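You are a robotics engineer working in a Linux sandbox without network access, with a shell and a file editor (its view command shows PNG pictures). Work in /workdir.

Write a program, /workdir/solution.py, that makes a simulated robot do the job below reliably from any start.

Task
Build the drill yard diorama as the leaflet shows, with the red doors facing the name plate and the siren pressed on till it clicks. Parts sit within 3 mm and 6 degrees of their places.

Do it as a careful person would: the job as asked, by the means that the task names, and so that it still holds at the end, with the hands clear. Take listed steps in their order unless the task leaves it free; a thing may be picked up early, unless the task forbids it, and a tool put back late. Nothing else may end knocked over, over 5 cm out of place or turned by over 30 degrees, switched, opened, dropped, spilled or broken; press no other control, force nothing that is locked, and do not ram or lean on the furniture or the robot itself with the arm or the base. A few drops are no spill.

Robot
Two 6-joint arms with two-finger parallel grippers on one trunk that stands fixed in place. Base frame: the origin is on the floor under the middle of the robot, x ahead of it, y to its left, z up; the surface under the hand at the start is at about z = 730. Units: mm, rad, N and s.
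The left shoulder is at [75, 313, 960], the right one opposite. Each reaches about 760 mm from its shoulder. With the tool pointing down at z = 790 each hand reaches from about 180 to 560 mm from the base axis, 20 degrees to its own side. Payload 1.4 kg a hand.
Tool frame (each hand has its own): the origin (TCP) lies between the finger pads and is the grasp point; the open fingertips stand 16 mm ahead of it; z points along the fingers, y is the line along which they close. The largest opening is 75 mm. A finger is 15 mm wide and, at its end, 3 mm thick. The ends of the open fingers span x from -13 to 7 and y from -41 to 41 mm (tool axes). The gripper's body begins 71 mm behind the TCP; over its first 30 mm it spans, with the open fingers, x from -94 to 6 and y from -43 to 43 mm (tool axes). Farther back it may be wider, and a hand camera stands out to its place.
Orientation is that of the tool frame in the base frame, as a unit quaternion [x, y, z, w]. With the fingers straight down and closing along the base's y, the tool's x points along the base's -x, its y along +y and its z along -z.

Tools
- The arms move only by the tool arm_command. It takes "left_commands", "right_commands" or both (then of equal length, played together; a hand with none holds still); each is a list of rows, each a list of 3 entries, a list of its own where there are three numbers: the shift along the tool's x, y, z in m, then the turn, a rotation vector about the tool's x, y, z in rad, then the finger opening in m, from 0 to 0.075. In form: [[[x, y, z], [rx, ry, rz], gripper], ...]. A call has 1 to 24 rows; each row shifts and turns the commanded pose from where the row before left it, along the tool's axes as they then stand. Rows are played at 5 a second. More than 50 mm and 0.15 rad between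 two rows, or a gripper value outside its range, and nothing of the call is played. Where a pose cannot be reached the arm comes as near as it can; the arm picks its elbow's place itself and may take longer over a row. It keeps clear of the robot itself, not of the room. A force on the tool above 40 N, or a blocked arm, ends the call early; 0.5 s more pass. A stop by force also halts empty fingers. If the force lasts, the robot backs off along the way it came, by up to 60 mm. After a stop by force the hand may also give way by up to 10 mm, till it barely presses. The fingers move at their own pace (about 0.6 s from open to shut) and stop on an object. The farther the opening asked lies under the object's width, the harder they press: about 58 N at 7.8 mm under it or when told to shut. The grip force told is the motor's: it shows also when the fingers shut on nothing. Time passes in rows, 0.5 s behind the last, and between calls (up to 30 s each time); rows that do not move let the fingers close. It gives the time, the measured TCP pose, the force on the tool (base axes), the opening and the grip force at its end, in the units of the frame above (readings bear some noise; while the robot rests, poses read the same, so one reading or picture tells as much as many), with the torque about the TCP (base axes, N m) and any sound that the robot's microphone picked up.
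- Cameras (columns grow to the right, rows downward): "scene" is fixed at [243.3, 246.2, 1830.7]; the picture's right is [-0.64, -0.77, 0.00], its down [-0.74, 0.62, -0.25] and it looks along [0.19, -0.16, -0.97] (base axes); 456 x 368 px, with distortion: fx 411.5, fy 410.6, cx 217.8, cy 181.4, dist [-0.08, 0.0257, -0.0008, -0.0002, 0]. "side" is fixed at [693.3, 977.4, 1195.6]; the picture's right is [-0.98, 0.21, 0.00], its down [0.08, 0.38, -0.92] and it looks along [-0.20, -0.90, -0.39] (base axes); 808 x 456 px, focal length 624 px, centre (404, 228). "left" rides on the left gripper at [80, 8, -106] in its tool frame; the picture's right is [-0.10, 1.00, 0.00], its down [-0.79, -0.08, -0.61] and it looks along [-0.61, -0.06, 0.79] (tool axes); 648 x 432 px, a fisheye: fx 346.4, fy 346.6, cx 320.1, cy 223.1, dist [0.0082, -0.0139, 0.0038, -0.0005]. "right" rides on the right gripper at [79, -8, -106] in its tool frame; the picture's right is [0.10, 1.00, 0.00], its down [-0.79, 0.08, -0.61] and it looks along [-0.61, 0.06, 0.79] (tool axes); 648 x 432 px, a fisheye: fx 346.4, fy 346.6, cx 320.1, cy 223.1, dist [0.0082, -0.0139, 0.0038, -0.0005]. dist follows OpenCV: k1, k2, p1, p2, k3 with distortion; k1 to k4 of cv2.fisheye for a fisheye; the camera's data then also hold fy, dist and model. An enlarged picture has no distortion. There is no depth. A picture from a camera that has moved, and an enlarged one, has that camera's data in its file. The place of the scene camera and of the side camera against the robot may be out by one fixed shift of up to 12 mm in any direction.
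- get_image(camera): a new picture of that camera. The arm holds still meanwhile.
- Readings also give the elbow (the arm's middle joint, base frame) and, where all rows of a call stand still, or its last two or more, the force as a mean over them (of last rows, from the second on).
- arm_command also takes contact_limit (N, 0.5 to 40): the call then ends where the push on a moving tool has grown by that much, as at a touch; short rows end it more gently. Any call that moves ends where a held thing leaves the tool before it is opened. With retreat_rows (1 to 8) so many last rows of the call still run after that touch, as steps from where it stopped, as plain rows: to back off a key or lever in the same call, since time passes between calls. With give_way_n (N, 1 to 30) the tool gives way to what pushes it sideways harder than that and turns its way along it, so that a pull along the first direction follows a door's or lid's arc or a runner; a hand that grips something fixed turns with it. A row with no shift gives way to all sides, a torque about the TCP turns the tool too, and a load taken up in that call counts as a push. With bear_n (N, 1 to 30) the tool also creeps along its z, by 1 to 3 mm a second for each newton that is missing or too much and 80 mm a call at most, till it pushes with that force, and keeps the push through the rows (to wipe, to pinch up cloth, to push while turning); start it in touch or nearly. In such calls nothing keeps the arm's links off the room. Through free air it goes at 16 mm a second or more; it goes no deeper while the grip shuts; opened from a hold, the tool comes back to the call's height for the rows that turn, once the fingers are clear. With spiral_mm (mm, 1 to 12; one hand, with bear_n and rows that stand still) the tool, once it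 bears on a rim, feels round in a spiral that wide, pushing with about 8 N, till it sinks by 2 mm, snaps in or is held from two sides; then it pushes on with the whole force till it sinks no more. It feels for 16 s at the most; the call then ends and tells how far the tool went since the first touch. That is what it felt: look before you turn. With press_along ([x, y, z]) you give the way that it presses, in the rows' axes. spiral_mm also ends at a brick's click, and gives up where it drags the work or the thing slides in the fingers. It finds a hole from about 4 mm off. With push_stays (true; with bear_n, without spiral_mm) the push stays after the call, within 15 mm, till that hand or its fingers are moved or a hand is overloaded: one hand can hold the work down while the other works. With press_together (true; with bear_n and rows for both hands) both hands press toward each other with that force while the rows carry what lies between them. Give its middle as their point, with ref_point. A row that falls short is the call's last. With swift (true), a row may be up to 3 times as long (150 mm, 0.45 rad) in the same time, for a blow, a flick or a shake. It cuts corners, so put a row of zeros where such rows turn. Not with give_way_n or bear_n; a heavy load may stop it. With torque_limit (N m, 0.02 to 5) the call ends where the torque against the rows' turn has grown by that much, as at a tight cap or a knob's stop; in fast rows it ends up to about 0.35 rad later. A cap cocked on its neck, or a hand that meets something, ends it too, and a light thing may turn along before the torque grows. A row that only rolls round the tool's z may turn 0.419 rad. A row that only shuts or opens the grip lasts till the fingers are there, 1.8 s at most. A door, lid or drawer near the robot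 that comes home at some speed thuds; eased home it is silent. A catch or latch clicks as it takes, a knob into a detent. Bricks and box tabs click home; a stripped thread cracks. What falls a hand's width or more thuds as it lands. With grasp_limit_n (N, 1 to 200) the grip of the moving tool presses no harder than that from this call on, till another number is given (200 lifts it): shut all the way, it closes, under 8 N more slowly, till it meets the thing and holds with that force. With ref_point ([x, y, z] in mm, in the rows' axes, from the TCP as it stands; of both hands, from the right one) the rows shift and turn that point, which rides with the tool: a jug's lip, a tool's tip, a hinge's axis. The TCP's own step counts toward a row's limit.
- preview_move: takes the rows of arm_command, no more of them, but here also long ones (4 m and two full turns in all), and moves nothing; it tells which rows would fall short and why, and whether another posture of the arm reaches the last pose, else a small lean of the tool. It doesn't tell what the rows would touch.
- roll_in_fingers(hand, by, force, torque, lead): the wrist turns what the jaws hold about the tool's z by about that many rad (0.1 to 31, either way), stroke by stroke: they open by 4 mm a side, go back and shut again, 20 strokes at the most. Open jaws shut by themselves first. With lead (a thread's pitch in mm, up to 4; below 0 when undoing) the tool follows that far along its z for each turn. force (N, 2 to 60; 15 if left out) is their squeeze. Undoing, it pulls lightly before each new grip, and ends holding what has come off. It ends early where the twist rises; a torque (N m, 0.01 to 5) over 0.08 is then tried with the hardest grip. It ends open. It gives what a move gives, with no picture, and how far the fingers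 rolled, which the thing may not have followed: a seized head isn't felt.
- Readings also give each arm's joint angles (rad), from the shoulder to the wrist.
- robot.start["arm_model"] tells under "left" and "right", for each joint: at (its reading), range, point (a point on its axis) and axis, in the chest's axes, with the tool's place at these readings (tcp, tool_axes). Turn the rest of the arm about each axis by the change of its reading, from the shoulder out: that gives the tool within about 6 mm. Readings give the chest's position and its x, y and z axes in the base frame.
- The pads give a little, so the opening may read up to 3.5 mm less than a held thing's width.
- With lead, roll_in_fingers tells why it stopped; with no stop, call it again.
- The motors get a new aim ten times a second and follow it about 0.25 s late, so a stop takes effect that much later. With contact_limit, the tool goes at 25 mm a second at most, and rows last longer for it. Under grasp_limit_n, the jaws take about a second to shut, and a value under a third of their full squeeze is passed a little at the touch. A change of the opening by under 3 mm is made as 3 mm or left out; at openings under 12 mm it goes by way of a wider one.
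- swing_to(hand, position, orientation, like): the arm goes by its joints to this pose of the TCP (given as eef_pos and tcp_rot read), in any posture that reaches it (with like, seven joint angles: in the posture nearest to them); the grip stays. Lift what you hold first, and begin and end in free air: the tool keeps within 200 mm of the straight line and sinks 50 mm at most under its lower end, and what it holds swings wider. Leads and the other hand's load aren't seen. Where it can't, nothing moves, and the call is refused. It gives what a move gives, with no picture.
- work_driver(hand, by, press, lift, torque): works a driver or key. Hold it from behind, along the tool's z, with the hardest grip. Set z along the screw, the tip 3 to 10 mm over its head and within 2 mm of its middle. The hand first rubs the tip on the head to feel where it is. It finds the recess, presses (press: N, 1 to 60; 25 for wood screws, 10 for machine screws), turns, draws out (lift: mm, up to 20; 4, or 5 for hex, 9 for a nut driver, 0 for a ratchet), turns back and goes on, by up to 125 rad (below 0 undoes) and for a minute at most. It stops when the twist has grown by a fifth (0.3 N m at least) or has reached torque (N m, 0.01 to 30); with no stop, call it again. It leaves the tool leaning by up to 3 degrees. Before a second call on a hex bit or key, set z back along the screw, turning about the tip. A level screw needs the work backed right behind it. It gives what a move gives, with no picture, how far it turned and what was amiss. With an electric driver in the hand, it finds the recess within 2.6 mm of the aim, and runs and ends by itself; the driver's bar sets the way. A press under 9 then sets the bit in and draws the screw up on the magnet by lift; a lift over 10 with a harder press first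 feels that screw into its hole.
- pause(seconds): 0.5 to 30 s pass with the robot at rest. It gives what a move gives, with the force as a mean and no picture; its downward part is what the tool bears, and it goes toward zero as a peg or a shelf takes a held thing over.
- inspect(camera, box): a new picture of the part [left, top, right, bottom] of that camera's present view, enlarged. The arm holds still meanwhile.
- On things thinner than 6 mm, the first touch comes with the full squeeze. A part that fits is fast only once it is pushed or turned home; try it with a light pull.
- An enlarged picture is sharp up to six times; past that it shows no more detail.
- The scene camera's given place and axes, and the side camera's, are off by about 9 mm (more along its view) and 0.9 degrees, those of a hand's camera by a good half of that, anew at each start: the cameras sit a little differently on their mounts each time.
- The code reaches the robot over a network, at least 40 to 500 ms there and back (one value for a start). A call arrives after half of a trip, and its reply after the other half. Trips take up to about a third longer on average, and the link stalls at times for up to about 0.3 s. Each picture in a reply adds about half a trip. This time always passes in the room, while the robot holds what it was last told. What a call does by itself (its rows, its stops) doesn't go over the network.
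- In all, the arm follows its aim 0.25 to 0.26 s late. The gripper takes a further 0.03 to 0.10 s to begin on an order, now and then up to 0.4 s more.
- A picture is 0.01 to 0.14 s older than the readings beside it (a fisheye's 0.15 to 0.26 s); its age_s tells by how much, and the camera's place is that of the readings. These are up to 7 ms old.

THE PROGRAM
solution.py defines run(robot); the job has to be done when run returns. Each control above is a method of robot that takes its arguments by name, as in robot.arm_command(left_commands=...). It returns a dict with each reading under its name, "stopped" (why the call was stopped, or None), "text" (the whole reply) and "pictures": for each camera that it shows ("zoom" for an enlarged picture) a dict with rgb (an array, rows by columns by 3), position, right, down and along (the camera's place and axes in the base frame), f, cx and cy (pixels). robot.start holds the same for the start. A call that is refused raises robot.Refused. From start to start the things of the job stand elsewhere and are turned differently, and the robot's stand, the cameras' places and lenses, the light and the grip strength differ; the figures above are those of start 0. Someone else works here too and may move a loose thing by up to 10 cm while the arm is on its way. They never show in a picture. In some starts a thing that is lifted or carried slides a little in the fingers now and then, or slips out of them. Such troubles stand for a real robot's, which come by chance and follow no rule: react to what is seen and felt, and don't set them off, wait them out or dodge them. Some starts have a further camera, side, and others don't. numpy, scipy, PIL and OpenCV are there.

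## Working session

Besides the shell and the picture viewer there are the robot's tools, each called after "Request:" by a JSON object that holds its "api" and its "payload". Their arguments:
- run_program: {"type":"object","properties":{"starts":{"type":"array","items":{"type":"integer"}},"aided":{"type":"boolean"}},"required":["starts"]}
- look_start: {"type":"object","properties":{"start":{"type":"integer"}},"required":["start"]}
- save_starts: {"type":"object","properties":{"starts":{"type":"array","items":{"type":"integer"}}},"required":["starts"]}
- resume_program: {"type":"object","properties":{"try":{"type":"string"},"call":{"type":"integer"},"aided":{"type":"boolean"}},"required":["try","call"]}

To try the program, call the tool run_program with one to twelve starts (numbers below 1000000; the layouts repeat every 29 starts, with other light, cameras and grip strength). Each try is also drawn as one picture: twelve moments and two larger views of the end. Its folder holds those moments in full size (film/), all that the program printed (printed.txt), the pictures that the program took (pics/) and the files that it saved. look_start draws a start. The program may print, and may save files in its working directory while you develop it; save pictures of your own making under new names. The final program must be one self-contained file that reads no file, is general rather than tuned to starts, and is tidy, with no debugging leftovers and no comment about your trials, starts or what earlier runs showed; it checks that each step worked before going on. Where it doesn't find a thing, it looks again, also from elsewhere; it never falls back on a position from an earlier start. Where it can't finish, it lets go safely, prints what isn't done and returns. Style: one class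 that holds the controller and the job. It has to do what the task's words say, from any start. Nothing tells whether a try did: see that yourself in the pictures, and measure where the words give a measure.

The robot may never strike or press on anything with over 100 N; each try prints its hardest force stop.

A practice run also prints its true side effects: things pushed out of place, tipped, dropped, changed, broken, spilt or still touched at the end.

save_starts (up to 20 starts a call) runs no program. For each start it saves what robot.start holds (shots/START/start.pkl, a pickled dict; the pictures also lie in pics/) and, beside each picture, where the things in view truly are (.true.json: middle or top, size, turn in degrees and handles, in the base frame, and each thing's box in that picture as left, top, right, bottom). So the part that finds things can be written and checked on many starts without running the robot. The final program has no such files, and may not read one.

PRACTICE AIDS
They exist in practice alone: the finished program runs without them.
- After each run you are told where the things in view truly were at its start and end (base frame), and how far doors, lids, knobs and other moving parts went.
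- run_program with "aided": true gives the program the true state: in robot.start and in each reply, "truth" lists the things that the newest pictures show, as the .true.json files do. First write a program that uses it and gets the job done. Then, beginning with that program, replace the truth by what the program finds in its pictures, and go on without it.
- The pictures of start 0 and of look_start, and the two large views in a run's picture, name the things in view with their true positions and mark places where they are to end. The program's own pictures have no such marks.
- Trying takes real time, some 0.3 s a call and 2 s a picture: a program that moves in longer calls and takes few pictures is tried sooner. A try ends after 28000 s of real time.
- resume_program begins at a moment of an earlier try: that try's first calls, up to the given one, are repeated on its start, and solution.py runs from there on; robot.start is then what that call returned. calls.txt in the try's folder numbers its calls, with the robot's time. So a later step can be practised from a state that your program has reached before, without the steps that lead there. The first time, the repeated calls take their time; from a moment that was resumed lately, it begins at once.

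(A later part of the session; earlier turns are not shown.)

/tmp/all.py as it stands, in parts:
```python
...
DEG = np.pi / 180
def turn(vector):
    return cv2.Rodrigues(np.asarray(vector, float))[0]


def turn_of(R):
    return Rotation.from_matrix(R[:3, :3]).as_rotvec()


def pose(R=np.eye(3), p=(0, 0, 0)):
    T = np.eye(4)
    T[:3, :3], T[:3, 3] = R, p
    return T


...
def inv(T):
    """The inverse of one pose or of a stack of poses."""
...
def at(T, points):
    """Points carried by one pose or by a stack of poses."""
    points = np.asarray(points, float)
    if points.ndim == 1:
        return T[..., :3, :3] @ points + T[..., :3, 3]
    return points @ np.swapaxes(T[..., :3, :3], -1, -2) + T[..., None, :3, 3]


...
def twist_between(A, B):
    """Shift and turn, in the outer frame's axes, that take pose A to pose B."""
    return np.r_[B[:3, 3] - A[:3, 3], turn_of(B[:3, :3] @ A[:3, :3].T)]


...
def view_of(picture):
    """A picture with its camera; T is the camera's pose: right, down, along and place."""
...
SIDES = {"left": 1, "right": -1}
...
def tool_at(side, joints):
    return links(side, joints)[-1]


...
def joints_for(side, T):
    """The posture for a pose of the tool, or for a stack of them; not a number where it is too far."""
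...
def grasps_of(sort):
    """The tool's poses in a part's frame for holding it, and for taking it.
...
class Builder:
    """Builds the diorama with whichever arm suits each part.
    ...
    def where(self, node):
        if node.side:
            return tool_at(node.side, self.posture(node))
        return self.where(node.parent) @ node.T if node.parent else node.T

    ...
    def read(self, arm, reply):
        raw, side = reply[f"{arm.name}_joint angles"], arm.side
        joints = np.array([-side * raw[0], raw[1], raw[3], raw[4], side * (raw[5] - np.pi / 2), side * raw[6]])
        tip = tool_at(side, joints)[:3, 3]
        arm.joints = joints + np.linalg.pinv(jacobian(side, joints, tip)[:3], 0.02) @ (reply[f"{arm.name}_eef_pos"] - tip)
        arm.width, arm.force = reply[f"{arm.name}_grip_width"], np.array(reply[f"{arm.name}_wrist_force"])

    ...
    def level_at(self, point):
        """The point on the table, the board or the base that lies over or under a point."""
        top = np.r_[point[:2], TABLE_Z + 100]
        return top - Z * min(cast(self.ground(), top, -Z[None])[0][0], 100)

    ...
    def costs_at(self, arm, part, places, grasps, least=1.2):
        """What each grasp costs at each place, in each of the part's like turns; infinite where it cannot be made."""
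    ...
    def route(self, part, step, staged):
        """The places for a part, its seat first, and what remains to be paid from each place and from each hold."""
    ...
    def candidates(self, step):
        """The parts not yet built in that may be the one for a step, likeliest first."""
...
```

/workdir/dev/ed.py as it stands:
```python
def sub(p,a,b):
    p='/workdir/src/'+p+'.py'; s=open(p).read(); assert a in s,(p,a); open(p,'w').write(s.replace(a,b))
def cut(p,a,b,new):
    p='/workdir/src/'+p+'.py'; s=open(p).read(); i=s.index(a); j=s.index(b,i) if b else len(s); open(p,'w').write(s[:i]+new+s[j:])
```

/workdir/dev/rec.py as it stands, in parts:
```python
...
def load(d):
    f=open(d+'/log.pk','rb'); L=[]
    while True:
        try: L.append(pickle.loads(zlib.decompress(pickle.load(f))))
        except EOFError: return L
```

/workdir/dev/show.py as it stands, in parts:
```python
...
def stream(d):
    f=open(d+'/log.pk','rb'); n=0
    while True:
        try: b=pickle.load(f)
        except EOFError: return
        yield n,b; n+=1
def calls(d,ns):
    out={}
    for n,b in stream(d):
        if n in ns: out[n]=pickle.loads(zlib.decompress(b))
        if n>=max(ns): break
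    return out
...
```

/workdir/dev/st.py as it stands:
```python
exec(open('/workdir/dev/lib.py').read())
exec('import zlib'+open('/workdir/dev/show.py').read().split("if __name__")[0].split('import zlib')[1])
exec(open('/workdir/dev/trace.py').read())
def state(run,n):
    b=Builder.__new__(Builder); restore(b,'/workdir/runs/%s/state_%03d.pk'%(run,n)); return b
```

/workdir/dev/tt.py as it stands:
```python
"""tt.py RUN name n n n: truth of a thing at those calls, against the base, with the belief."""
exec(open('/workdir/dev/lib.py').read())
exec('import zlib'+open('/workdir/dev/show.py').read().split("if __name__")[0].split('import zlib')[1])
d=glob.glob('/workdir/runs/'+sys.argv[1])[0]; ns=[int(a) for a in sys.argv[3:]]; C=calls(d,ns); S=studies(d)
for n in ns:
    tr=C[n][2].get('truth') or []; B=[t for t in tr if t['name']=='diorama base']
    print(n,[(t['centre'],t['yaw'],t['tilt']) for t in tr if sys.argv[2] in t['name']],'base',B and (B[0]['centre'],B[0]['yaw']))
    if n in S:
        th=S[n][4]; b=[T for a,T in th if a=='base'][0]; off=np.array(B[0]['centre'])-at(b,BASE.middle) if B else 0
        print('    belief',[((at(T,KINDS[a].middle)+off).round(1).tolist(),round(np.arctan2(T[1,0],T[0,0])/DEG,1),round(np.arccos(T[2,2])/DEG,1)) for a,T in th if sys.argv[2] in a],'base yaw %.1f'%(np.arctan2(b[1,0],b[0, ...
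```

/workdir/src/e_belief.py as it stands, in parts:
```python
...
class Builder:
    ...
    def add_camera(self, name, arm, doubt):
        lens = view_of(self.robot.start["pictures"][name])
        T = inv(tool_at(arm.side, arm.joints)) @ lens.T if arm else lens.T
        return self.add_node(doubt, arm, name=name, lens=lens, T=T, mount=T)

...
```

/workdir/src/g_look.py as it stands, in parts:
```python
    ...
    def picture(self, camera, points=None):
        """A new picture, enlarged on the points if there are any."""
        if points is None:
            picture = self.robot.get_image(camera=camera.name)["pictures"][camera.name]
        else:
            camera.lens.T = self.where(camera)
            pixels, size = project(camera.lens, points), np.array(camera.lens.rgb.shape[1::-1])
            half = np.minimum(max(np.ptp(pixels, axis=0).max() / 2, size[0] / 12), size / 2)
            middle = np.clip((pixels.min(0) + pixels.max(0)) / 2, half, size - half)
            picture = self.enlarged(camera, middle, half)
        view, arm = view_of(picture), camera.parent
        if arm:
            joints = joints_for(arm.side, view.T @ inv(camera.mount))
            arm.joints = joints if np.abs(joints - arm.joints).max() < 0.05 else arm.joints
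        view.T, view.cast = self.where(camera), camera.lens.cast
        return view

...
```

View /tmp/s.png

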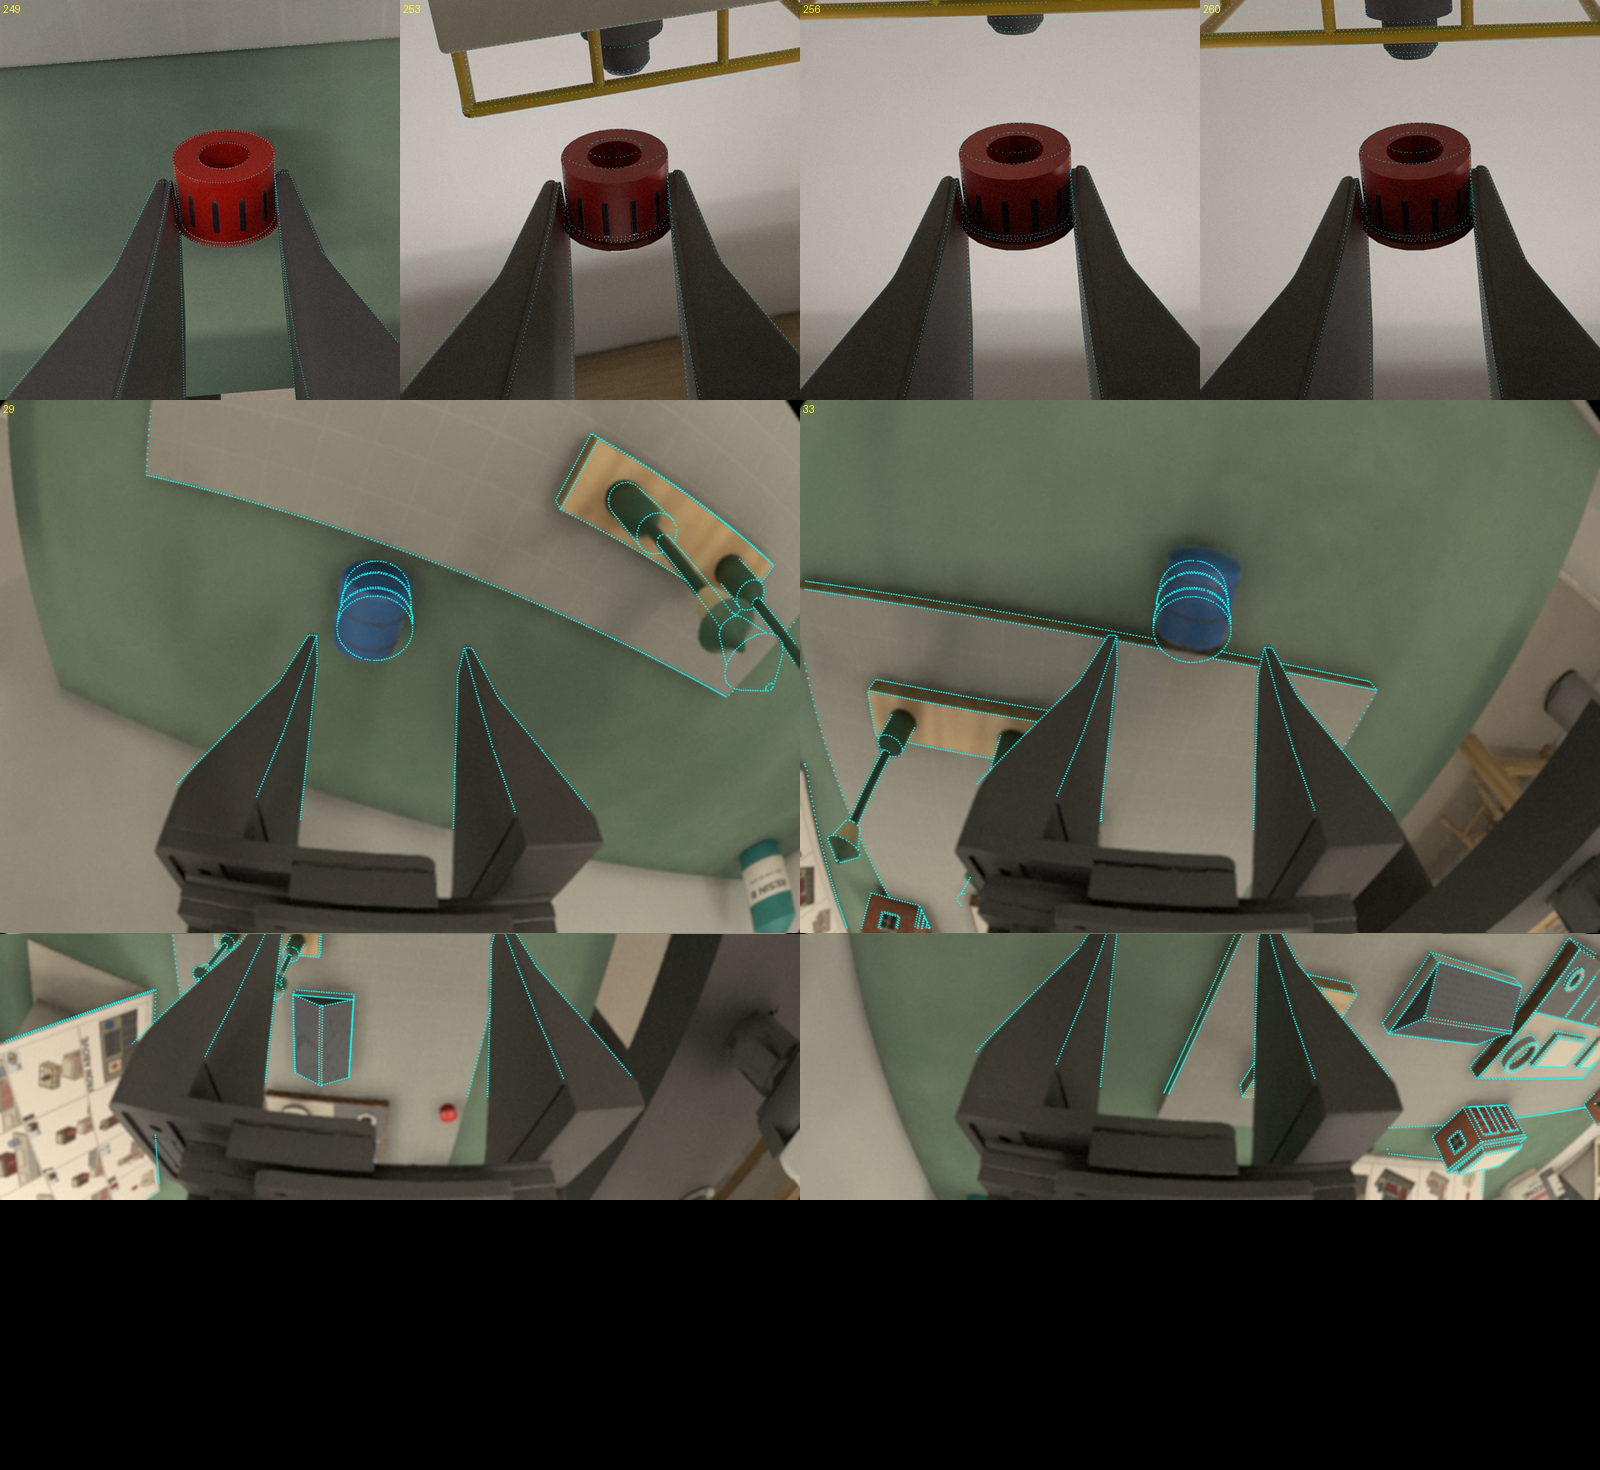

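```bash
cd /workdir/dev; awk '$1>=24 && $1<=112' ../runs/017_start12/trace.txt | grep -v "  miss " | cut -c1-150 | sed -n 30,80p; echo; awk '$1>=268' ../runs/017_start9/trace.txt | cut -c1-150 | head -36
```

```text
 47    82    see right base 0.43/199 1.6mm 0.3d; NO roof 0.61/40 0.2mm 0.0d
 48    82    see right base 0.51/109 0.1mm 0.0d
 48    82      load 0.24 [ 2.1  0.3 14.7] axis [   0   -1 -100] anchor [ 2.   0.2 14.5]
 48    82   lower right 
 50    84    see right base 0.45/200 0.4mm 0.0d; NO roof 0.63/43 0.1mm 0.0d
 51    84    see right base 0.54/111 0.1mm 0.0d
 51    84      load 0.23 [ 2.1  0.3 14.5] axis [   0   -1 -100] anchor [ 2.   0.2 14.5]
 51    84      misfit [-0.1 -0.3  5. ] 1.0d
 53    86    see right base 0.45/200 1.3mm 0.2d; NO roof 0.64/43 0.1mm 0.0d; NO lanter 0.52/16 0.0mm 0.0d
 54    86    see right base 0.53/106 0.1mm 0.0d
 54    86      load 0.21 [ 2.1  0.3 14.7] axis [   0   -1 -100] anchor [ 2.   0.2 14.5]
 54    86      misfit [1.  0.2 3.2] 0.8d
 54    86   release right base
 56    89    grip 50 -> 49.8
 58    90    see right base 0.45/202 2.2mm 0.3d; water  0.38/255 3.5mm 1.1d; NO roof 0.53/13 0.0mm 0.0d
 58    90    reconsider right water butt
 59    90    misfit [ 1.1  0.2 -0.6] 0.3d
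 59    90  SEATED water butt
 59    90  pick pump house pump house
 59    90   plan_pick pump house pump house 
 59    90     -> right at [552.8 -78.5 730.8] pinch [ 0.  0. 24.] tilt 22 
 61    98   see right base 0.42/222 4.1mm 0.4d; pump h 0.63/226 1.8mm 1.5d; water  0.44/154 1.6mm 0.3d; NO roof d 0.25/70 0.2mm 0.1d
 61    98   plan_pick pump house pump house 
 61    98     -> right at [555.1 -77.1 732.2] pinch [ 0. -0. 24.] tilt 30 
 63   100   see right base 0.44/216 2.5mm 0.3d; pump h 0.66/235 0.4mm 0.3d; NO roof d 0.23/91 0.1mm 0.0d
 65   103   see right base 0.40/217 0.8mm 0.1d; pump h 0.49/233 1.3mm 0.6d; NO roof d 0.11/73 0.2mm 0.0d
 67   107   grip 0 -> 51.8
 69   108   see right base 0.42/215 1.9mm 0.1d; NO window 0.24/179 0.7mm 0.1d
 69   108     load 0.29 [-3.6  0.   6.1] axis [-53   1 -85] anchor [-2.3  0.1  6.1]
 69   108  put right pump house
 69   108   plan_put right pump house
 69   108     -> base [449.3  25.8 746.1] tilt 32
 71   112   see right base 0.42/236 5.2mm 0.6d; NO ground 0.31/38 0.0mm 0.0d; NO window 0.13/23 0.1mm 0.1d
 71   112     load 0.28 [-3.8  0.1  5.8] axis [-51   0 -86] anchor [-3.6  0.   6.1]
 71   112   aim right 
 73   114    see right base 0.44/242 2.9mm 0.3d; NO window 0.24/108 0.3mm 0.1d; NO roof d 0.23/44 0.0mm 0.0d
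 73   114      load 0.27 [-3.8  0.1  5.8] axis [-51   1 -86] anchor [-3.6  0.   6.1]
 75   115    see right base 0.45/237 0.4mm 0.1d; NO roof d 0.16/36 0.2mm 0.0d
 75   115      load 0.28 [-3.8  0.1  5.8] axis [-51   1 -86] anchor [-3.6  0.   6.1]
 77   117    see right base 0.45/239 0.5mm 0.1d; NO ground 0.58/33 0.1mm 0.0d; NO window 0.23/97 0.2mm 0.1d; NO roof d 0.19/38 0.2mm 0.0d
 77   117      load 0.28 [-3.8  0.1  5.8] axis [-51   1 -86] anchor [-3.6  0.   6.1]
 79   119    see right base 0.45/239 0.3mm 0.1d; NO ground 0.58/33 0.1mm 0.0d; NO window 0.24/94 0.2mm 0.1d; NO roof d 0.18/39 0.2mm 0.1d
 79   119      load 0.28 [-3.8  0.   5.9] axis [-51   1 -86] anchor [-3.6  0.   6.1]
 81   120    see right base 0.44/238 0.4mm 0.1d; NO ground 0.57/32 0.1mm 0.0d; NO window 0.23/96 0.2mm 0.1d; NO roof d 0.23/40 0.2mm 0.0d
 81   120      load 0.28 [-3.8  0.1  5.8] axis [-51   1 -86] anchor [-3.6  0.   6.1]
 83   122    see right base 0.45/241 0.4mm 0.1d; NO ground 0.57/31 0.1mm 0.0d; NO window 0.22/98 0.1mm 0.1d; NO roof d 0.23/40 0.2mm 0.1d
 83   122      load 0.28 [-3.9  0.   5.7] axis [-51   0 -86] anchor [-3.6  0.   6.1]
 85   124    see right base 0.45/241 0.5mm 0.1d; NO ground 0.57/31 0.1mm 0.0d; NO window 0.22/97 0.2mm 0.1d; NO roof d 0.24/40 0.2mm 0.0d
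 85   124      load 0.28 [-3.8  0.   5.8] axis [-51   1 -86] anchor [-3.6  0.   6.1]
 85   124   lower right 
 87   126    see right base 0.46/240 0.5mm 0.1d; NO window 0.23/96 0.3mm 0.1d; NO roof d 0.23/37 0.1mm 0.0d

268   460    grip 40 -> 39.9
270   461    see left base 0.64/246 0.7mm 0.1d; siren 0.76/98 0.9mm 1.7d; NO ground 0.07/31 0.1mm 0.0d; NO window 0.06/76 0.2mm 0.0d
270   461    reconsider left siren
271   461    misfit [-0.3 -0.4  1. ] 0.3d
271   461  SEATED siren
271   461  pick lantern post lantern post
271   461   plan_pick lantern post lantern post 
271   461     -> right at [ 447.1 -217.5  741.9] pinch [-0.  0. 24.] tilt 30 
274   472   see right lanter 0.63/80 8.4mm 0.4d
274   472   plan_pick lantern post lantern post 
274   472     -> right at [ 446.7 -217.6  733.7] pinch [-0.  0. 24.] tilt 30 
276   475   see right board 0.65/244 2.0mm 0.2d; lanter 0.61/79 2.2mm 1.1d
278   478   see right board 0.68/244 2.0mm 0.2d; lanter 0.62/119 1.0mm 1.2d
278   478     miss [ 1.6  5.  -0.1] [0.2 0.2 0.4] 4.4 step [ 14   0   0 -10   0 -14]
279   480     miss [-2.   0.4 -1.2] [0.1 0.8 0.3] 1.8 step [ 0  0  0 10  0  0]
280   482     miss [ 0.2  0.9 -0.7] [0.1 0.1 0.4] 0.8 step [0 0 0 0 4 0]
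281   485   grip 0 -> 12.6
283   486   see right 
284   486   see right 
284   486     load 0.40 [14.2  0.5 -7. ] axis [ 49  -3 -87] anchor [13.4  0.  -6.9]
284   486  put right lantern post
284   486   plan_put right lantern post
284   486     -> base [371.5 211.5 737.6] tilt 29
285   491   lose lantern post
285   491   !! RuntimeError('the right arm was stopped: stopped in row 11 (right hand): the held thing left the tool; the commanded pose is now the me
285   491  withdraw left
285   491  withdraw right
286   493   grip 35 -> 35.1
287   495  seek lantern post
289   497   see right base 0.45/101 1.7mm 0.2d
289   497   found ('lantern post', [379, -155, 734], -0.02)
289   497  pick lantern post lantern post
289   497   plan_pick lantern post lantern post 
289   497   !! RuntimeError('no hand can take the lantern post to its place')
289   497  withdraw left
289   497  withdraw right
```

```bash
cd /workdir/dev; awk '$1>=71 && $1<=90' ../runs/017_start12/trace.txt | grep "miss\|misfit" | cut -c1-150 | head -12; python3 tt.py 017_start12 "pump h" 71 77 85 87| cut -c1-200; python3 show.py 017_start12 69 77 cols=2 w=900
```

```text
 73   114      miss [-5.5 -0.7 -3.1] [-0.3  0.6  0.3] 6.2 step [ 0  6  0 14 13  4]
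 75   115      miss [-3.8 -2.3 -3.6] [-1.   0.  -0.1] 4.4 step [ 0  6  0 12  0  0]
 77   117      miss [-2.4 -1.6 -3.2] [-0.8 -0.3 -0.1] 2.7 step [0 6 0 6 0 0]
 79   119      miss [-2.3 -1.6 -2.9] [-0.7 -0.3 -0. ] 2.6 step [0 5 0 7 0 0]
 81   120      miss [-2.2 -1.5 -2.8] [-0.8 -0.3 -0.1] 2.6 step [0 5 0 6 0 0]
 83   122      miss [-1.9 -1.2 -2.6] [-0.9 -0.5 -0.1] 2.2 step [0 5 0 5 0 0]
 85   124      miss [-1.8 -1.2 -2.4] [-0.8 -0.5 -0.1] 2.1 step [0 4 0 5 0 0]
 87   126      misfit [ 5.6  3.7 14.5] 1.1d
 89   128      miss [-6.4 -0.7 -6.7] [-0.5  1.   0.3] 6.6 step [ 0 13  0 10 15  0]
71 [([427.0, 20.0, 794.0], -89.0, 2), ([243.0, -18.0, 751.0], 179.0, 9)] base ([412.0, 53.0, 750.0], -90.0)
    belief [([424.5, 17.4, 792.6], np.float64(-88.7), np.float64(2.6))] base yaw -89.5
77 [([442.0, 28.0, 796.0], -90.0, 0), ([243.0, -18.0, 751.0], 179.0, 9)] base ([412.0, 53.0, 750.0], -90.0)
    belief [([442.4, 27.5, 796.6], np.float64(-89.4), np.float64(0.8))] base yaw -89.5
85 [([441.0, 28.0, 795.0], -90.0, 0), ([243.0, -18.0, 751.0], 179.0, 9)] base ([412.0, 53.0, 750.0], -90.0)
    belief [([442.0, 27.2, 795.9], np.float64(-89.4), np.float64(0.9))] base yaw -89.5
87 [([443.0, 29.0, 794.0], -90.0, 1), ([243.0, -18.0, 751.0], 179.0, 9)] base ([412.0, 53.0, 750.0], -90.0)
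    belief [([444.0, 28.4, 795.4], np.float64(-89.6), np.float64(1.0))] base yaw -89.5
```

View /tmp/s.png

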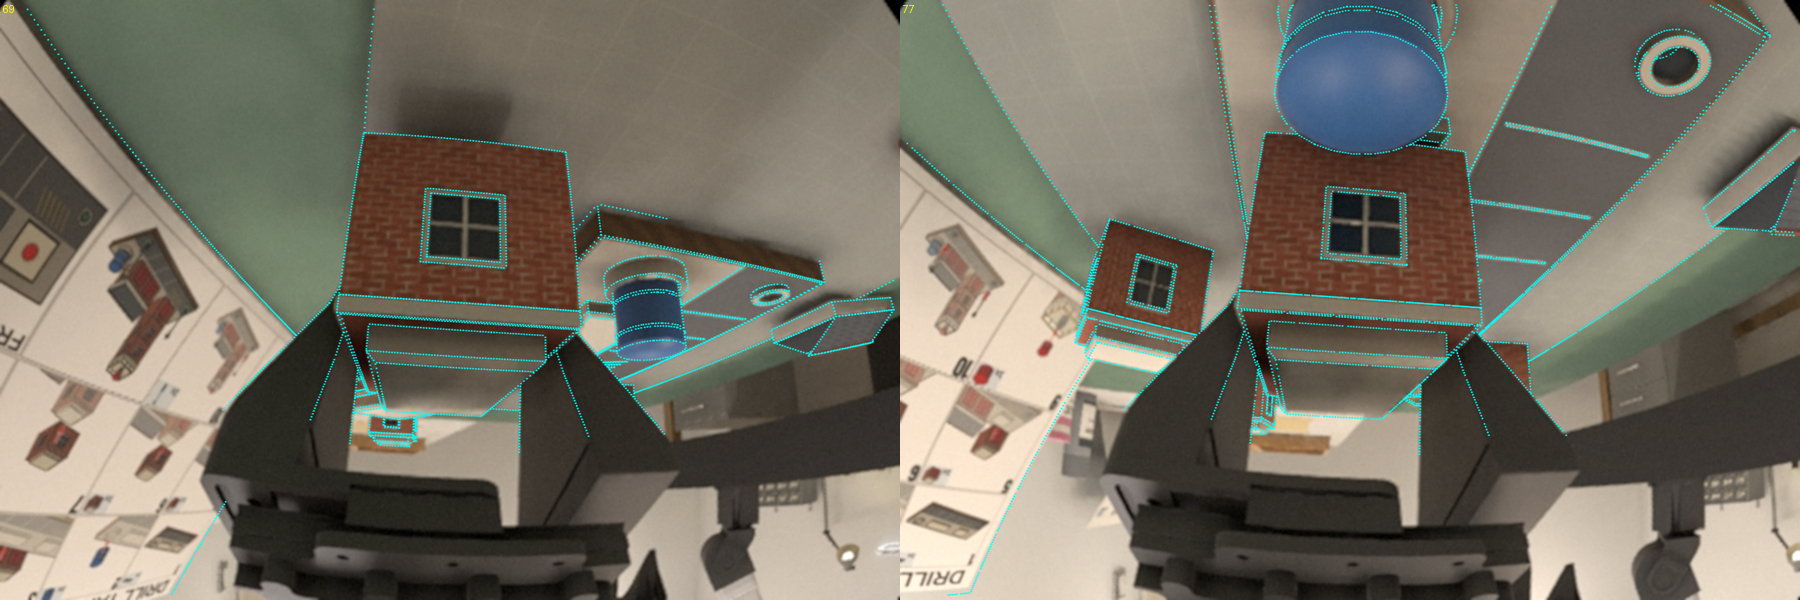

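```bash
cd /workdir/dev; cat > t16.py <<'EOF'
exec(open('st.py').read())
d='/workdir/runs/'+sys.argv[1]; h=sys.argv[2]; ns=list(range(int(sys.argv[3]),int(sys.argv[4]))); C=calls(d,ns)
for n in ns:
    name,k,r=C[n]
    if name=='arm_command': print(n,np.array(r[h+'_eef_pos']),np.array(r[h+'_joint angles']).round(3).tolist(),r[h+'_wrist_force'],r[h+'_ft_torque'],r[h+'_grip_width'],r[h+'_grip_force'],r['stopped'] or '')
if len(sys.argv)>5: print(C[int(sys.argv[5])][2]['text'][:900])
EOF
python3 t16.py 017_start12 right 70 92 86
```

```text
70 [424.9   5.1 791.3] [0.595, 0.855, 0.0, 1.384, 0.675, 1.089, -0.834] [-2.9, -1.2, -0.3] [0.04, 0.02, 0.0] 51.8 14.8 
72 [442.9  14.8 793.8] [0.599, 0.887, 0.0, 1.318, 0.661, 1.117, -0.819] [-1.8, -1.2, -1.4] [0.0, 0.03, 0.03] 51.8 14.7 
74 [441.5  15.3 794.1] [0.597, 0.887, 0.0, 1.318, 0.665, 1.103, -0.824] [-0.3, -0.4, -0.5] [-0.01, -0.02, 0.0] 51.8 15.4 
76 [440.4  14.6 793.8] [0.597, 0.887, 0.0, 1.318, 0.668, 1.103, -0.824] [0.2, 0.4, -1.2] [0.0, -0.03, -0.02] 51.8 14.7 
78 [440.2  14.6 793.7] [0.597, 0.887, 0.0, 1.318, 0.668, 1.103, -0.824] [-0.1, -0.2, -1.4] [-0.01, 0.0, 0.02] 51.8 15.0 
80 [440.3  14.4 793.5] [0.597, 0.887, 0.0, 1.318, 0.668, 1.103, -0.824] [-0.5, 0.2, 0.0] [-0.02, 0.03, 0.0] 51.8 14.7 
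82 [440.3  13.9 793.2] [0.595, 0.888, 0.0, 1.318, 0.672, 1.103, -0.824] [-1.3, -0.5, -0.2] [-0.01, -0.01, 0.0] 51.8 14.9 
84 [440.1  14.1 793.2] [0.597, 0.887, 0.0, 1.318, 0.67, 1.103, -0.824] [-0.5, 0.2, -0.9] [0.04, 0.02, -0.01] 51.8 14.8 
86 [442.3  14.8 792.4] [0.595, 0.888, 0.0, 1.319, 0.656, 1.103, -0.824] [-0.6, -1.5, -0.4] [-0.01, -0.01, -0.01] 51.8 14.9 
88 [443.3  14.4 798. ] [0.599, 0.871, 0.0, 1.33, 0.653, 1.119, -0.822] [2.1, 1.7, -1.0] [0.0, 0.03, 0.01] 51.8 15.0 
90 [440.2  14.5 796.7] [0.597, 0.873, 0.0, 1.335, 0.656, 1.101, -0.824] [0.1, 1.3, -0.8] [-0.04, -0.04, 0.01] 51.8 15.0 
time: 125.8
left_eef_pos: [166.6, 412.2, 963.8]
left_tcp_rot: [0.102, 0.995, 0.007, 0.005]
left_wrist_force: [1.4, 1.1, -0.2]
left_ft_torque: [0.0, -0.02, 0.02]
left_grip_width: 74.9
left_grip_force: 0.1
left_joint angles: [-0.6, -0.367, 0.0, 2.185, 1.304, 1.576, -0.805]
left_elbow: [-1.9, 258.1, 1206.1]
right_eef_pos: [442.3, 14.8, 792.4]
right_tcp_rot: [-0.651, 0.711, 0.213, 0.159]
right_wrist_force: [-0.6, -1.5, -0.4]
right_ft_torque: [-0.01, -0.01, -0.01]
right_grip_width: 51.8
right_grip_force: 14.9
right_joint angles: [0.595, 0.888, 0.0, 1.319, 0.656, 1.103, -0.824]
right_elbow: [245.9, -174.1, 1126.0]
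right joints allow a turn about the tool's z of: [2.967, -1.222]
chest position: [-0.0, -0.2, 960.1]
chest axes: [[1.0, 0.0, 0.0], [0.0, 1.0, 0.0], [0.0, 0.0, 1.0]]
```

```bash
cd /workdir/dev; cat > t17.py <<'EOF'
"""t17 RUN hand from to: commanded against measured joints"""
exec(open('st.py').read())
d='/workdir/runs/'+sys.argv[1]; h=sys.argv[2]; lo,hi=int(sys.argv[3]),int(sys.argv[4]); side=SIDES[h]
arm=Bag(name=h,side=side); cmd=None
for n,b in stream(d):
    if n>hi: break
    name,k,r=pickle.loads(zlib.decompress(b))
    if n==0: Builder.read(None,arm,r); cmd=tool_at(side,arm.joints)
    if name!='arm_command' or h+'_commands' not in k: continue
    for s,w,g in k[h+'_commands']: cmd=cmd@pose(turn(w),np.array(s)*1000)
    Builder.read(None,arm,r)
    if r['stopped']: cmd=tool_at(side,arm.joints)
    if n>=lo: print(n,(arm.joints*1000).round().astype(int),'lead',((joints_for(side,cmd)-arm.joints)*1000).round().astype(int),np.array(r[h+'_eef_pos']).round(0),arm.force)
EOF
python3 t17.py 017_start12 right 60 125
```

```text
60 [ 321 1188  560 1355  388 1248] lead [ -2  28 -22   6  11  10] [ 538. -115.  830.] [-2.9 -0.2  0.4]
62 [ 252 1184  583 1317  536 1318] lead [ -1  44 -30  10  16   6] [ 551. -124.  832.] [-0.3 -0.2  0.4]
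64 [ 314 1247  707 1124  543 1237] lead [  9  34  -6  -1 -15  -5] [540. -92. 770.] [0.4 0.3 0.6]
66 [ 312 1245  719 1107  559 1239] lead [ 3 -8  0 -8 15  3] [540. -90. 769.] [ 2.2  0.3 -0.3]
67 [ 313 1243  728 1096  560 1239] lead [ 2 -7 -8  3 14  3] [540. -89. 767.] [0.8 0.2 0.4]
68 [ 313 1216  695 1156  560 1239] lead [  4 -26 -38  21   1   1] [540. -89. 789.] [ 0.8  0.7 -2.5]
70 [ 595  855 1384  675  482  834] lead [  1  23 -34 -13  -4  -6] [425.   5. 791.] [-2.9 -1.2 -0.3]
72 [ 599  886 1317  661  454  819] lead [  9  19 -20 -18 -11  -4] [443.  15. 794.] [-1.8 -1.2 -1.4]
74 [ 597  886 1317  665  468  824] lead [ 4 19 -5 11 15 11] [442.  15. 794.] [-0.3 -0.4 -0.5]
76 [ 597  886 1318  669  468  824] lead [ 2 18 -6  9  4  4] [440.  15. 794.] [ 0.2  0.4 -1.2]
78 [ 597  886 1319  669  468  824] lead [ 2 16 -5  7  3  4] [440.  15. 794.] [-0.1 -0.2 -1.4]
80 [ 597  887 1319  669  468  824] lead [ 2 13 -5  6  3  3] [440.  14. 794.] [-0.5  0.2  0. ]
82 [ 596  888 1317  671  468  824] lead [ 3  9 -3  2  3  3] [440.  14. 793.] [-1.3 -0.5 -0.2]
84 [ 597  887 1318  670  468  824] lead [ 1  8 -5  0  4  3] [440.  14. 793.] [-0.5  0.2 -0.9]
86 [ 595  889 1321  657  468  824] lead [ 3 22 -7 -4  4  4] [442.  15. 792.] [-0.6 -1.5 -0.4]
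88 [ 599  870 1330  654  452  822] lead [ 11 -33   9  -3 -10  -2] [443.  14. 798.] [ 2.1  1.7 -1. ]
90 [ 597  872 1335  656  470  824] lead [ 5 13  0 -2 14  4] [440.  14. 797.] [ 0.1  1.3 -0.8]
92 [ 596  873 1339  656  470  824] lead [ 4 14 -1 -6  3  5] [439.  14. 795.] [-0.9 -0.3 -0.3]
94 [ 596  873 1340  655  470  834] lead [  4  14   3 -20   2   7] [440.  13. 795.] [-0.2 -0.4 -0.5]
96 [ 595  873 1345  643  470  829] lead [  3  13   0 -12   3  -5] [440.  14. 794.] [-1.4 -0.2 -0.6]
98 [ 597  873 1346  644  470  824] lead [ 2 11  3 -9  3 -5] [439.  14. 794.] [0.5 0.2 0. ]
100 [ 597  878 1349  632  470  824] lead [  3  22   1 -12   3   4] [440.  14. 791.] [-1.1  0.7 -0.4]
102 [ 600  877 1349  632  450  819] lead [ 12   4 -11   3  -9  -4] [441.  14. 790.] [-0.1 -0.4 -0.9]
104 [ 601  875 1360  632  457  820] lead [  4 -21  -1   5  18   3] [437.  12. 788.] [ 1.6  1.4 -2.2]
106 [ 600  857 1368  630  457  820] lead [  4 -33   0  -1   6  -6] [438.  13. 795.] [ 1.1  1.5 -1.3]
108 [ 599  859 1382  620  457  820] lead [ 5 21 -5 -8  6  3] [436.  10. 791.] [-0.9 -1.2 -0.5]
110 [ 599  862 1395  581  457  815] lead [  4  31  -5 -11   6  -2] [440.  13. 788.] [-0.9 -0.7  2.4]
112 [ 601  864 1375  628  452  824] lead [ 10  12 -29  15  -9   8] [436.  11. 790.] [-1.4 -1.9 -0.9]
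114 [ 599  862 1371  607  473  819] lead [  5 -18   4 -13  13  -7] [440.  16. 794.] [ 1.5  0.8 -2.2]
116 [ 598  863 1370  609  472  820] lead [ 4  7  3  9  5 10] [440.  16. 793.] [ 0.4  0.1 -0.1]
118 [ 597  864 1370  614  471  820] lead [  4   5   4   3 -10   4] [439.  15. 793.] [0.3 0.  0. ]
120 [ 597  863 1371  613  471  820] lead [  4   4   2   1 -11  -7] [440.  14. 793.] [ 0.5  0.7 -1.2]
122 [ 596  862 1376  611  471  820] lead [  3   2  -2   0 -10   2] [439.  14. 792.] [ 1.6  0.6 -0.7]
124 [ 598  863 1385  599  471  820] lead [ 1 15 -8 -4  4  3] [438.  14. 790.] [-0.4 -0.9 -0.7]
```

```bash
cd /workdir/dev; cat > t18.py <<'EOF'
exec(open('st.py').read())
for d in sorted(glob.glob('/workdir/runs/'+sys.argv[1])):
  arms={h:Bag(name=h,side=s,D=[]) for h,s in SIDES.items()}
  for n,b in stream(d):
    if n>130: break
    name,k,r=pickle.loads(zlib.decompress(b))
    for h,arm in arms.items():
        if h+'_eef_pos' in r: Builder.read(None,arm,r)
        if n==0: arm.mount=inv(tool_at(arm.side,arm.joints))@view_of(r['pictures'][h]).T; arm.M=[]
        if name=='get_image' and k['camera']==h:
            T=view_of(r['pictures'][h]).T; arm.D.append((n,*((joints_for(arm.side,T@inv(arm.mount))-arm.joints)*1000))); arm.M.append((inv(tool_at(arm.side,arm.joints))@T)[:3,3]-arm.mount[:3,3])
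  for h,arm in arms.items():
    if arm.D:
        D=np.array(arm.D); print(d[-8:],h,'median',np.median(D[:,1:],0).round(1),'sd',D[:,1:].std(0).round(1),'mount',np.median(arm.M,0).round(1))
        if len(sys.argv)>2 and h=='right': print(D[(D[:,0]>70)&(D[:,0]<90)].round(0))
EOF
python3 t18.py '017_start*'; python3 t18.py 017_start12 1 | tail -12
```

```text
_start12 left median [ 0.6  1.4 -2.4  1.3  1.8 -1.3] sd [1.4 1.4 2.3 2.4 2.2 2.3] mount [ 0.5 -0.4  0. ]
_start12 right median [-1.9 -8.2 15.8 -8.5  1.8  1.8] sd [ 1.1  7.  12.7  6.6  0.9  1.4] mount [ 1.6  1.2 -0.5]
7_start4 left median [ 1.6 -2.7  4.4 -3.5  0.6 -2.3] sd [0.7 2.  3.8 1.7 0.9 1.7] mount [-0.8  0.1 -0. ]
7_start4 right median [-3.6  2.7 -3.3 -0.7 -0.7  5.1] sd [2.9 3.  6.2 3.2 1.4 3.4] mount [ 1.7 -0.8 -0.1]
7_start8 left median [-0.7 -1.8  1.1 -2.   0.8  3.8] sd [1.2 2.4 4.7 3.1 0.4 1.6] mount [-0.6 -0.7  0. ]
7_start8 right median [-1.5  2.  -3.9  0.8 -1.1  0.5] sd [2.  1.3 2.6 2.2 1.8 4.2] mount [ 0.5 -0.4 -0.1]
7_start9 left median [ 0.1  1.4 -2.   1.1 -0.2  0.5] sd [1.4 1.6 2.8 2.1 0.8 1.7] mount [0.1 0.1 0.3]
7_start9 right median [ 0.  -2.9  6.5 -3.1 -0.3 -0.1] sd [1.4 1.3 3.  1.6 1.2 1.9] mount [-0.3 -0.3  0. ]
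_start12 left median [ 0.6  1.4 -2.4  1.3  1.8 -1.3] sd [1.4 1.4 2.3 2.4 2.2 2.3] mount [ 0.5 -0.4  0. ]
_start12 right median [-1.9 -8.2 15.8 -8.5  1.8  1.8] sd [ 1.1  7.  12.7  6.6  0.9  1.4] mount [ 1.6  1.2 -0.5]
[[ 71.  -2.  -8.  11.  -8.   2.   2.]
 [ 73.  -2.  -8.  16.  -9.   1.   2.]
 [ 75.  -2.  -8.  16.  -9.   2.   1.]
 [ 77.  -2.  -9.  17.  -8.   2.   1.]
 [ 79.  -2.  -9.  17.  -9.   2.   1.]
 [ 81.  -2.  -9.  17.  -9.   2.   1.]
 [ 83.  -2.  -9.  17. -10.   2.   1.]
 [ 85.  -2.  -8.  17. -10.   3.   1.]
 [ 87.  -2.  -9.  16.  -9.   2.   1.]
 [ 89.  -2.  -9.  17.  -9.   2.   2.]]
```

```bash
cd /workdir/dev; sed -i "s/'mount',np.median(arm.M,0).round(1))/'mount',np.median(arm.M,0).round(1),np.std(arm.M,0).round(2),np.abs(arm.M-np.median(arm.M,0)).max(0).round(1))/; s/if n>130/if n>260/" t18.py; python3 t18.py '017_start*' | sed 's/median.*mount//'
```

```text
_start12 left  [ 0.5 -0.4  0. ] [0.51 0.39 0.48] [0.7 0.5 0.8]
_start12 right  [ 1.7  1.1 -0.6] [0.72 0.28 0.3 ] [2.7 1.3 1.1]
7_start4 left  [-0.7  0.1 -0.1] [0.43 0.42 0.22] [1.  1.2 0.8]
7_start4 right  [ 1.7 -0.8 -0.1] [1.08 0.92 0.24] [2.  2.4 0.7]
7_start8 left  [-0.6 -0.7  0. ] [0.3  0.33 0.13] [0.5 0.5 0.2]
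7_start8 right  [ 0.5 -0.4 -0.1] [0.59 1.02 0.32] [1.3 2.1 0.9]
7_start9 left  [-0.   0.1  0.3] [0.45 0.51 0.41] [1.3 1.2 2. ]
7_start9 right  [-0.3 -0.3  0. ] [0.47 0.63 0.25] [1.7 1.5 0.4]
```

```bash
cd /workdir/dev; cat > t19.py <<'EOF'
exec(open('st.py').read())
for d in sorted(glob.glob('/workdir/runs/'+sys.argv[1])):
  A={h:Bag(name=h,side=s,D=[]) for h,s in SIDES.items()}
  for n,b in stream(d):
    if n>200: break
    name,k,r=pickle.loads(zlib.decompress(b))
    for h,a in A.items():
        if h+'_eef_pos' in r:
            a.P=pose(Rotation.from_quat(r[h+'_tcp_rot']).as_matrix(),r[h+'_eef_pos']); Builder.read(None,a,r); a.F=tool_at(a.side,a.joints); a.src=name
        if n==0 or name=='get_image' and k['camera']==h:
            T=view_of(r['pictures'][h]).T
            if n==0: a.m=T
            f=lambda M:np.r_[M[:3,3],turn_of(M@inv(inv(a.P)@T) if 0 else M)*1000]
            a.D.append(np.r_[n,f(inv(a.P)@T),f(inv(a.F)@T),twist_between(a.F,a.P)[3:]*1000])
  for h,a in A.items():
    D=np.array(a.D)
    if len(D)>8: print(d[-8:],h[0],'sd pose',D[1:,1:7].std(0).round(1),'fk',D[1:,7:13].std(0).round(1),'start pose',(D[0,1:4]-np.median(D[1:,1:4],0)).round(1),'fk',(D[0,7:10]-np.median(D[1:,7:10],0)).round(1))
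print([k for k in r if k!='pictures'], name)
EOF
python3 t19.py '017_start*' | cut -c1-200; python3 - <<'EOF'
import pickle,zlib
f=open('/workdir/runs/017_start12/log.pk','rb')
for n in range(74):
    x=pickle.loads(zlib.decompress(pickle.load(f)))
print(x[0],list(x[2]),{k:v for k,v in x[2]['pictures']['right'].items() if k!='rgb'})
EOF
```

```text
_start12 r sd pose [0.8 0.3 0.3 1.3 1.2 0.9] fk [0.8 0.3 0.3 1.1 0.8 0.9] start pose [-1.6 -0.9  0.6] fk [-1.7 -1.1  0.6]
7_start4 l sd pose [0.4 0.4 0.2 1.4 1.6 1.5] fk [0.4 0.4 0.2 1.4 1.2 1.6] start pose [0.8 0.1 0.2] fk [ 0.6 -0.1  0.1]
7_start4 r sd pose [1.1 1.  0.3 1.5 1.4 1.9] fk [1.1 0.9 0.2 1.5 1.4 1.5] start pose [-1.8  0.8  0. ] fk [-1.7  0.8  0.1]
7_start8 r sd pose [0.6 1.1 0.3 1.4 1.8 2.9] fk [0.6 1.  0.3 1.5 1.9 2.9] start pose [-0.8  0.5 -0. ] fk [-0.5  0.4  0.1]
7_start9 l sd pose [0.5 0.5 0.4 1.5 1.3 1.3] fk [0.4 0.5 0.4 1.4 1.1 0.9] start pose [ 0.1 -0.1 -0.3] fk [ 0.  -0.1 -0.3]
7_start9 r sd pose [0.5 0.6 0.2 1.5 1.  1.8] fk [0.5 0.6 0.2 1.3 0.9 2.1] start pose [ 0.2  0.1 -0.1] fk [ 0.3  0.3 -0. ]
['stopped', 'text', 'time', 'left_eef_pos', 'left_tcp_rot', 'left_wrist_force', 'left_ft_torque', 'left_grip_width', 'left_grip_force', 'left_joint angles', 'left_elbow', 'right_eef_pos', 'right_tcp_r
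get_image ['stopped', 'text', 'taken', 'truth', 'pictures'] {'position': array([ 447.9, -109.1,  845.5]), 'right': array([-0.9991, -0.0204,  0.0391]), 'down': array([0.0284, 0.3772, 0.9257]), 'along': array([-0.0337,  0.9259, -0.3763]), 'f': 346.4, 'cx': 320.1, 'cy': 223.1, 'fy': 346.6, 'dist': array([ 0.0082, -0.0139,  0.0038, -0.0005]), 'model': 'fisheye', 'age_s': 0.214}
```

```bash
cd /workdir/dev; cat > t20.py <<'EOF'
exec(open('st.py').read())
d='/workdir/runs/'+sys.argv[1]; h=sys.argv[2]; side=SIDES[h]; D=[]
for n,b in stream(d):
    if n>200: break
    name,k,r=pickle.loads(zlib.decompress(b))
    if h+'_eef_pos' in r:
        raw=r[f"{h}_joint angles"]; q=np.array([-side * raw[0], raw[1], raw[3], raw[4], side * (raw[5] - np.pi / 2), side * raw[6]]); F=tool_at(side,q); p=np.array(r[h+'_eef_pos'])
    if n==0 or name=='get_image' and k['camera']==h:
        T=view_of(r['pictures'][h]).T; D.append((n,F,p,T))
m=np.median([(inv(F)@T)[:3,3] for _,F,_,T in D],0)
for n,F,p,T in D[:int(sys.argv[3])]: print(n,p.round(0),'eef-fk',(p-F[:3,3]).round(1),'cam-fk',(T[:3,3]-at(F,m)).round(1))
EOF
python3 t20.py 017_start4 right 22
```

```text
0 [ 308. -123. 1001.] eef-fk [-0.2  0.3 -0. ] cam-fk [ 1.4  1.1 -0. ]
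21 [478.   0. 877.] eef-fk [-0.   0.1 -0.1] cam-fk [ 2.4  0.4 -0.1]
23 [328. -31. 889.] eef-fk [-0.   0.2 -0.2] cam-fk [1.4 0.5 0. ]
25 [437.  69. 884.] eef-fk [ 0.4 -0.   0.2] cam-fk [ 1.1 -1.2  0.4]
27 [ 352. -199.  810.] eef-fk [-0.1 -0.2  0.1] cam-fk [1.7 0.8 0.1]
30 [ 350. -204.  770.] eef-fk [-0.2 -0.3 -0.3] cam-fk [ 1.3  0.7 -0. ]
34 [ 347. -202.  793.] eef-fk [-0.2  0.  -0. ] cam-fk [1.5 0.8 0.1]
37 [492.   6. 810.] eef-fk [-0.5  0.3 -0.3] cam-fk [ 0.3 -0.3 -0.3]
40 [492.   8. 823.] eef-fk [-0.1  0.2  0. ] cam-fk [ 0.7 -0.8  0.1]
43 [496.  12. 808.] eef-fk [-0.  -0.1 -0.4] cam-fk [ 0.8 -1.  -0.5]
46 [494.  11. 813.] eef-fk [ 0.4 -0.3 -0.5] cam-fk [ 1.2 -0.9  0. ]
49 [494.   9. 802.] eef-fk [ 0.3 -0.4  0.1] cam-fk [ 0.9 -1.4  0.2]
52 [494.  10. 798.] eef-fk [0.  0.5 0.6] cam-fk [ 0.9 -0.4  0.6]
57 [497.  15. 834.] eef-fk [-0.1  0.3  0.2] cam-fk [ 0.9 -0.5  0.4]
60 [ 490. -316.  826.] eef-fk [ 0.6 -0.1 -0. ] cam-fk [ 2.1  0.5 -0. ]
62 [ 485. -304.  773.] eef-fk [-0.2  0.1 -0.2] cam-fk [1.2 0.8 0.2]
66 [ 483. -302.  789.] eef-fk [0.2 0.2 0.5] cam-fk [1.6 0.3 0.7]
68 [ 352. -220.  789.] eef-fk [ 0.5  0.4 -0.1] cam-fk [ 1.2 -0.4  0.1]
70 [ 358. -219.  778.] eef-fk [0.2 0.2 0.2] cam-fk [ 0.7 -0.2  0.3]
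72 [ 358. -220.  776.] eef-fk [0.7 0.  0.3] cam-fk [ 1.1 -0.4  0.5]
76 [ 360. -221.  830.] eef-fk [-0.3  0.3 -0.2] cam-fk [ 0.3 -0.5 -0.4]
79 [ 340. -185.  832.] eef-fk [ 0.4 -0.4  0.2] cam-fk [2.9 0.  0.1]
```

```bash
cd /workdir; cat > /tmp/e4.py <<'EOF'
exec(open('/workdir/dev/ed.py').read())
cut('g_look','''        view, arm = view_of(picture), camera.parent''','''        view.T, view.cast =''','''        view = view_of(picture)
''')
sub('e_belief','lens=lens, T=T, mount=T)','lens=lens, T=T)')
EOF
python3 /tmp/e4.py; cd dev; cat > t21.py <<'EOF'
exec(open('st.py').read())
b=state(sys.argv[1],int(sys.argv[2])); st=next(s for s in b.steps if not s.part); p=b.candidates(st)[0]; g=grasps_of(p.sort); T=b.where(p)
print(p.sort.name,at(T,p.sort.middle),'axis',T[:3,2],'level',b.level_at(T[:3,3]),'lowest',at(T,p.sort.corners)[:,2].min())
r=b.route(p,st,True); print('remaining',r.remaining[:5],'onward finite',np.isfinite(r.onward).sum(1),'of',len(g.holds))
lean=lambda H:np.round(np.arctan2(H[...,0,2],-H[...,2,2])/DEG)
for i,arm in enumerate(b.arms):
    c=b.costs_at(arm,p,T[None],g.takes)[0].min(0)
    print(arm.name,'take leans',np.unique(lean(g.takes[np.isfinite(c)])),'put leans',np.unique(lean(g.holds[np.isfinite(r.onward[i])])))
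EOF
python3 t21.py 017_start9 289; python3 show.py 017_start9 289 cols=1 w=1000
```

```text
lantern post [ 379.32 -155.38  734.37] axis [ 0.17  0.99 -0.02] level [ 371.29 -203.21  732.83] lowest 726.2142655896729
remaining [0.   6.15 6.15] onward finite [41 41] of 176
left take leans [] put leans [-45. -38. -30. -23. -15.  23.  30.  38.  45.  52.  60.]
right take leans [-90.  90.] put leans [-45. -38. -30. -23. -15.  23.  30.  38.  45.  52.  60.]
```

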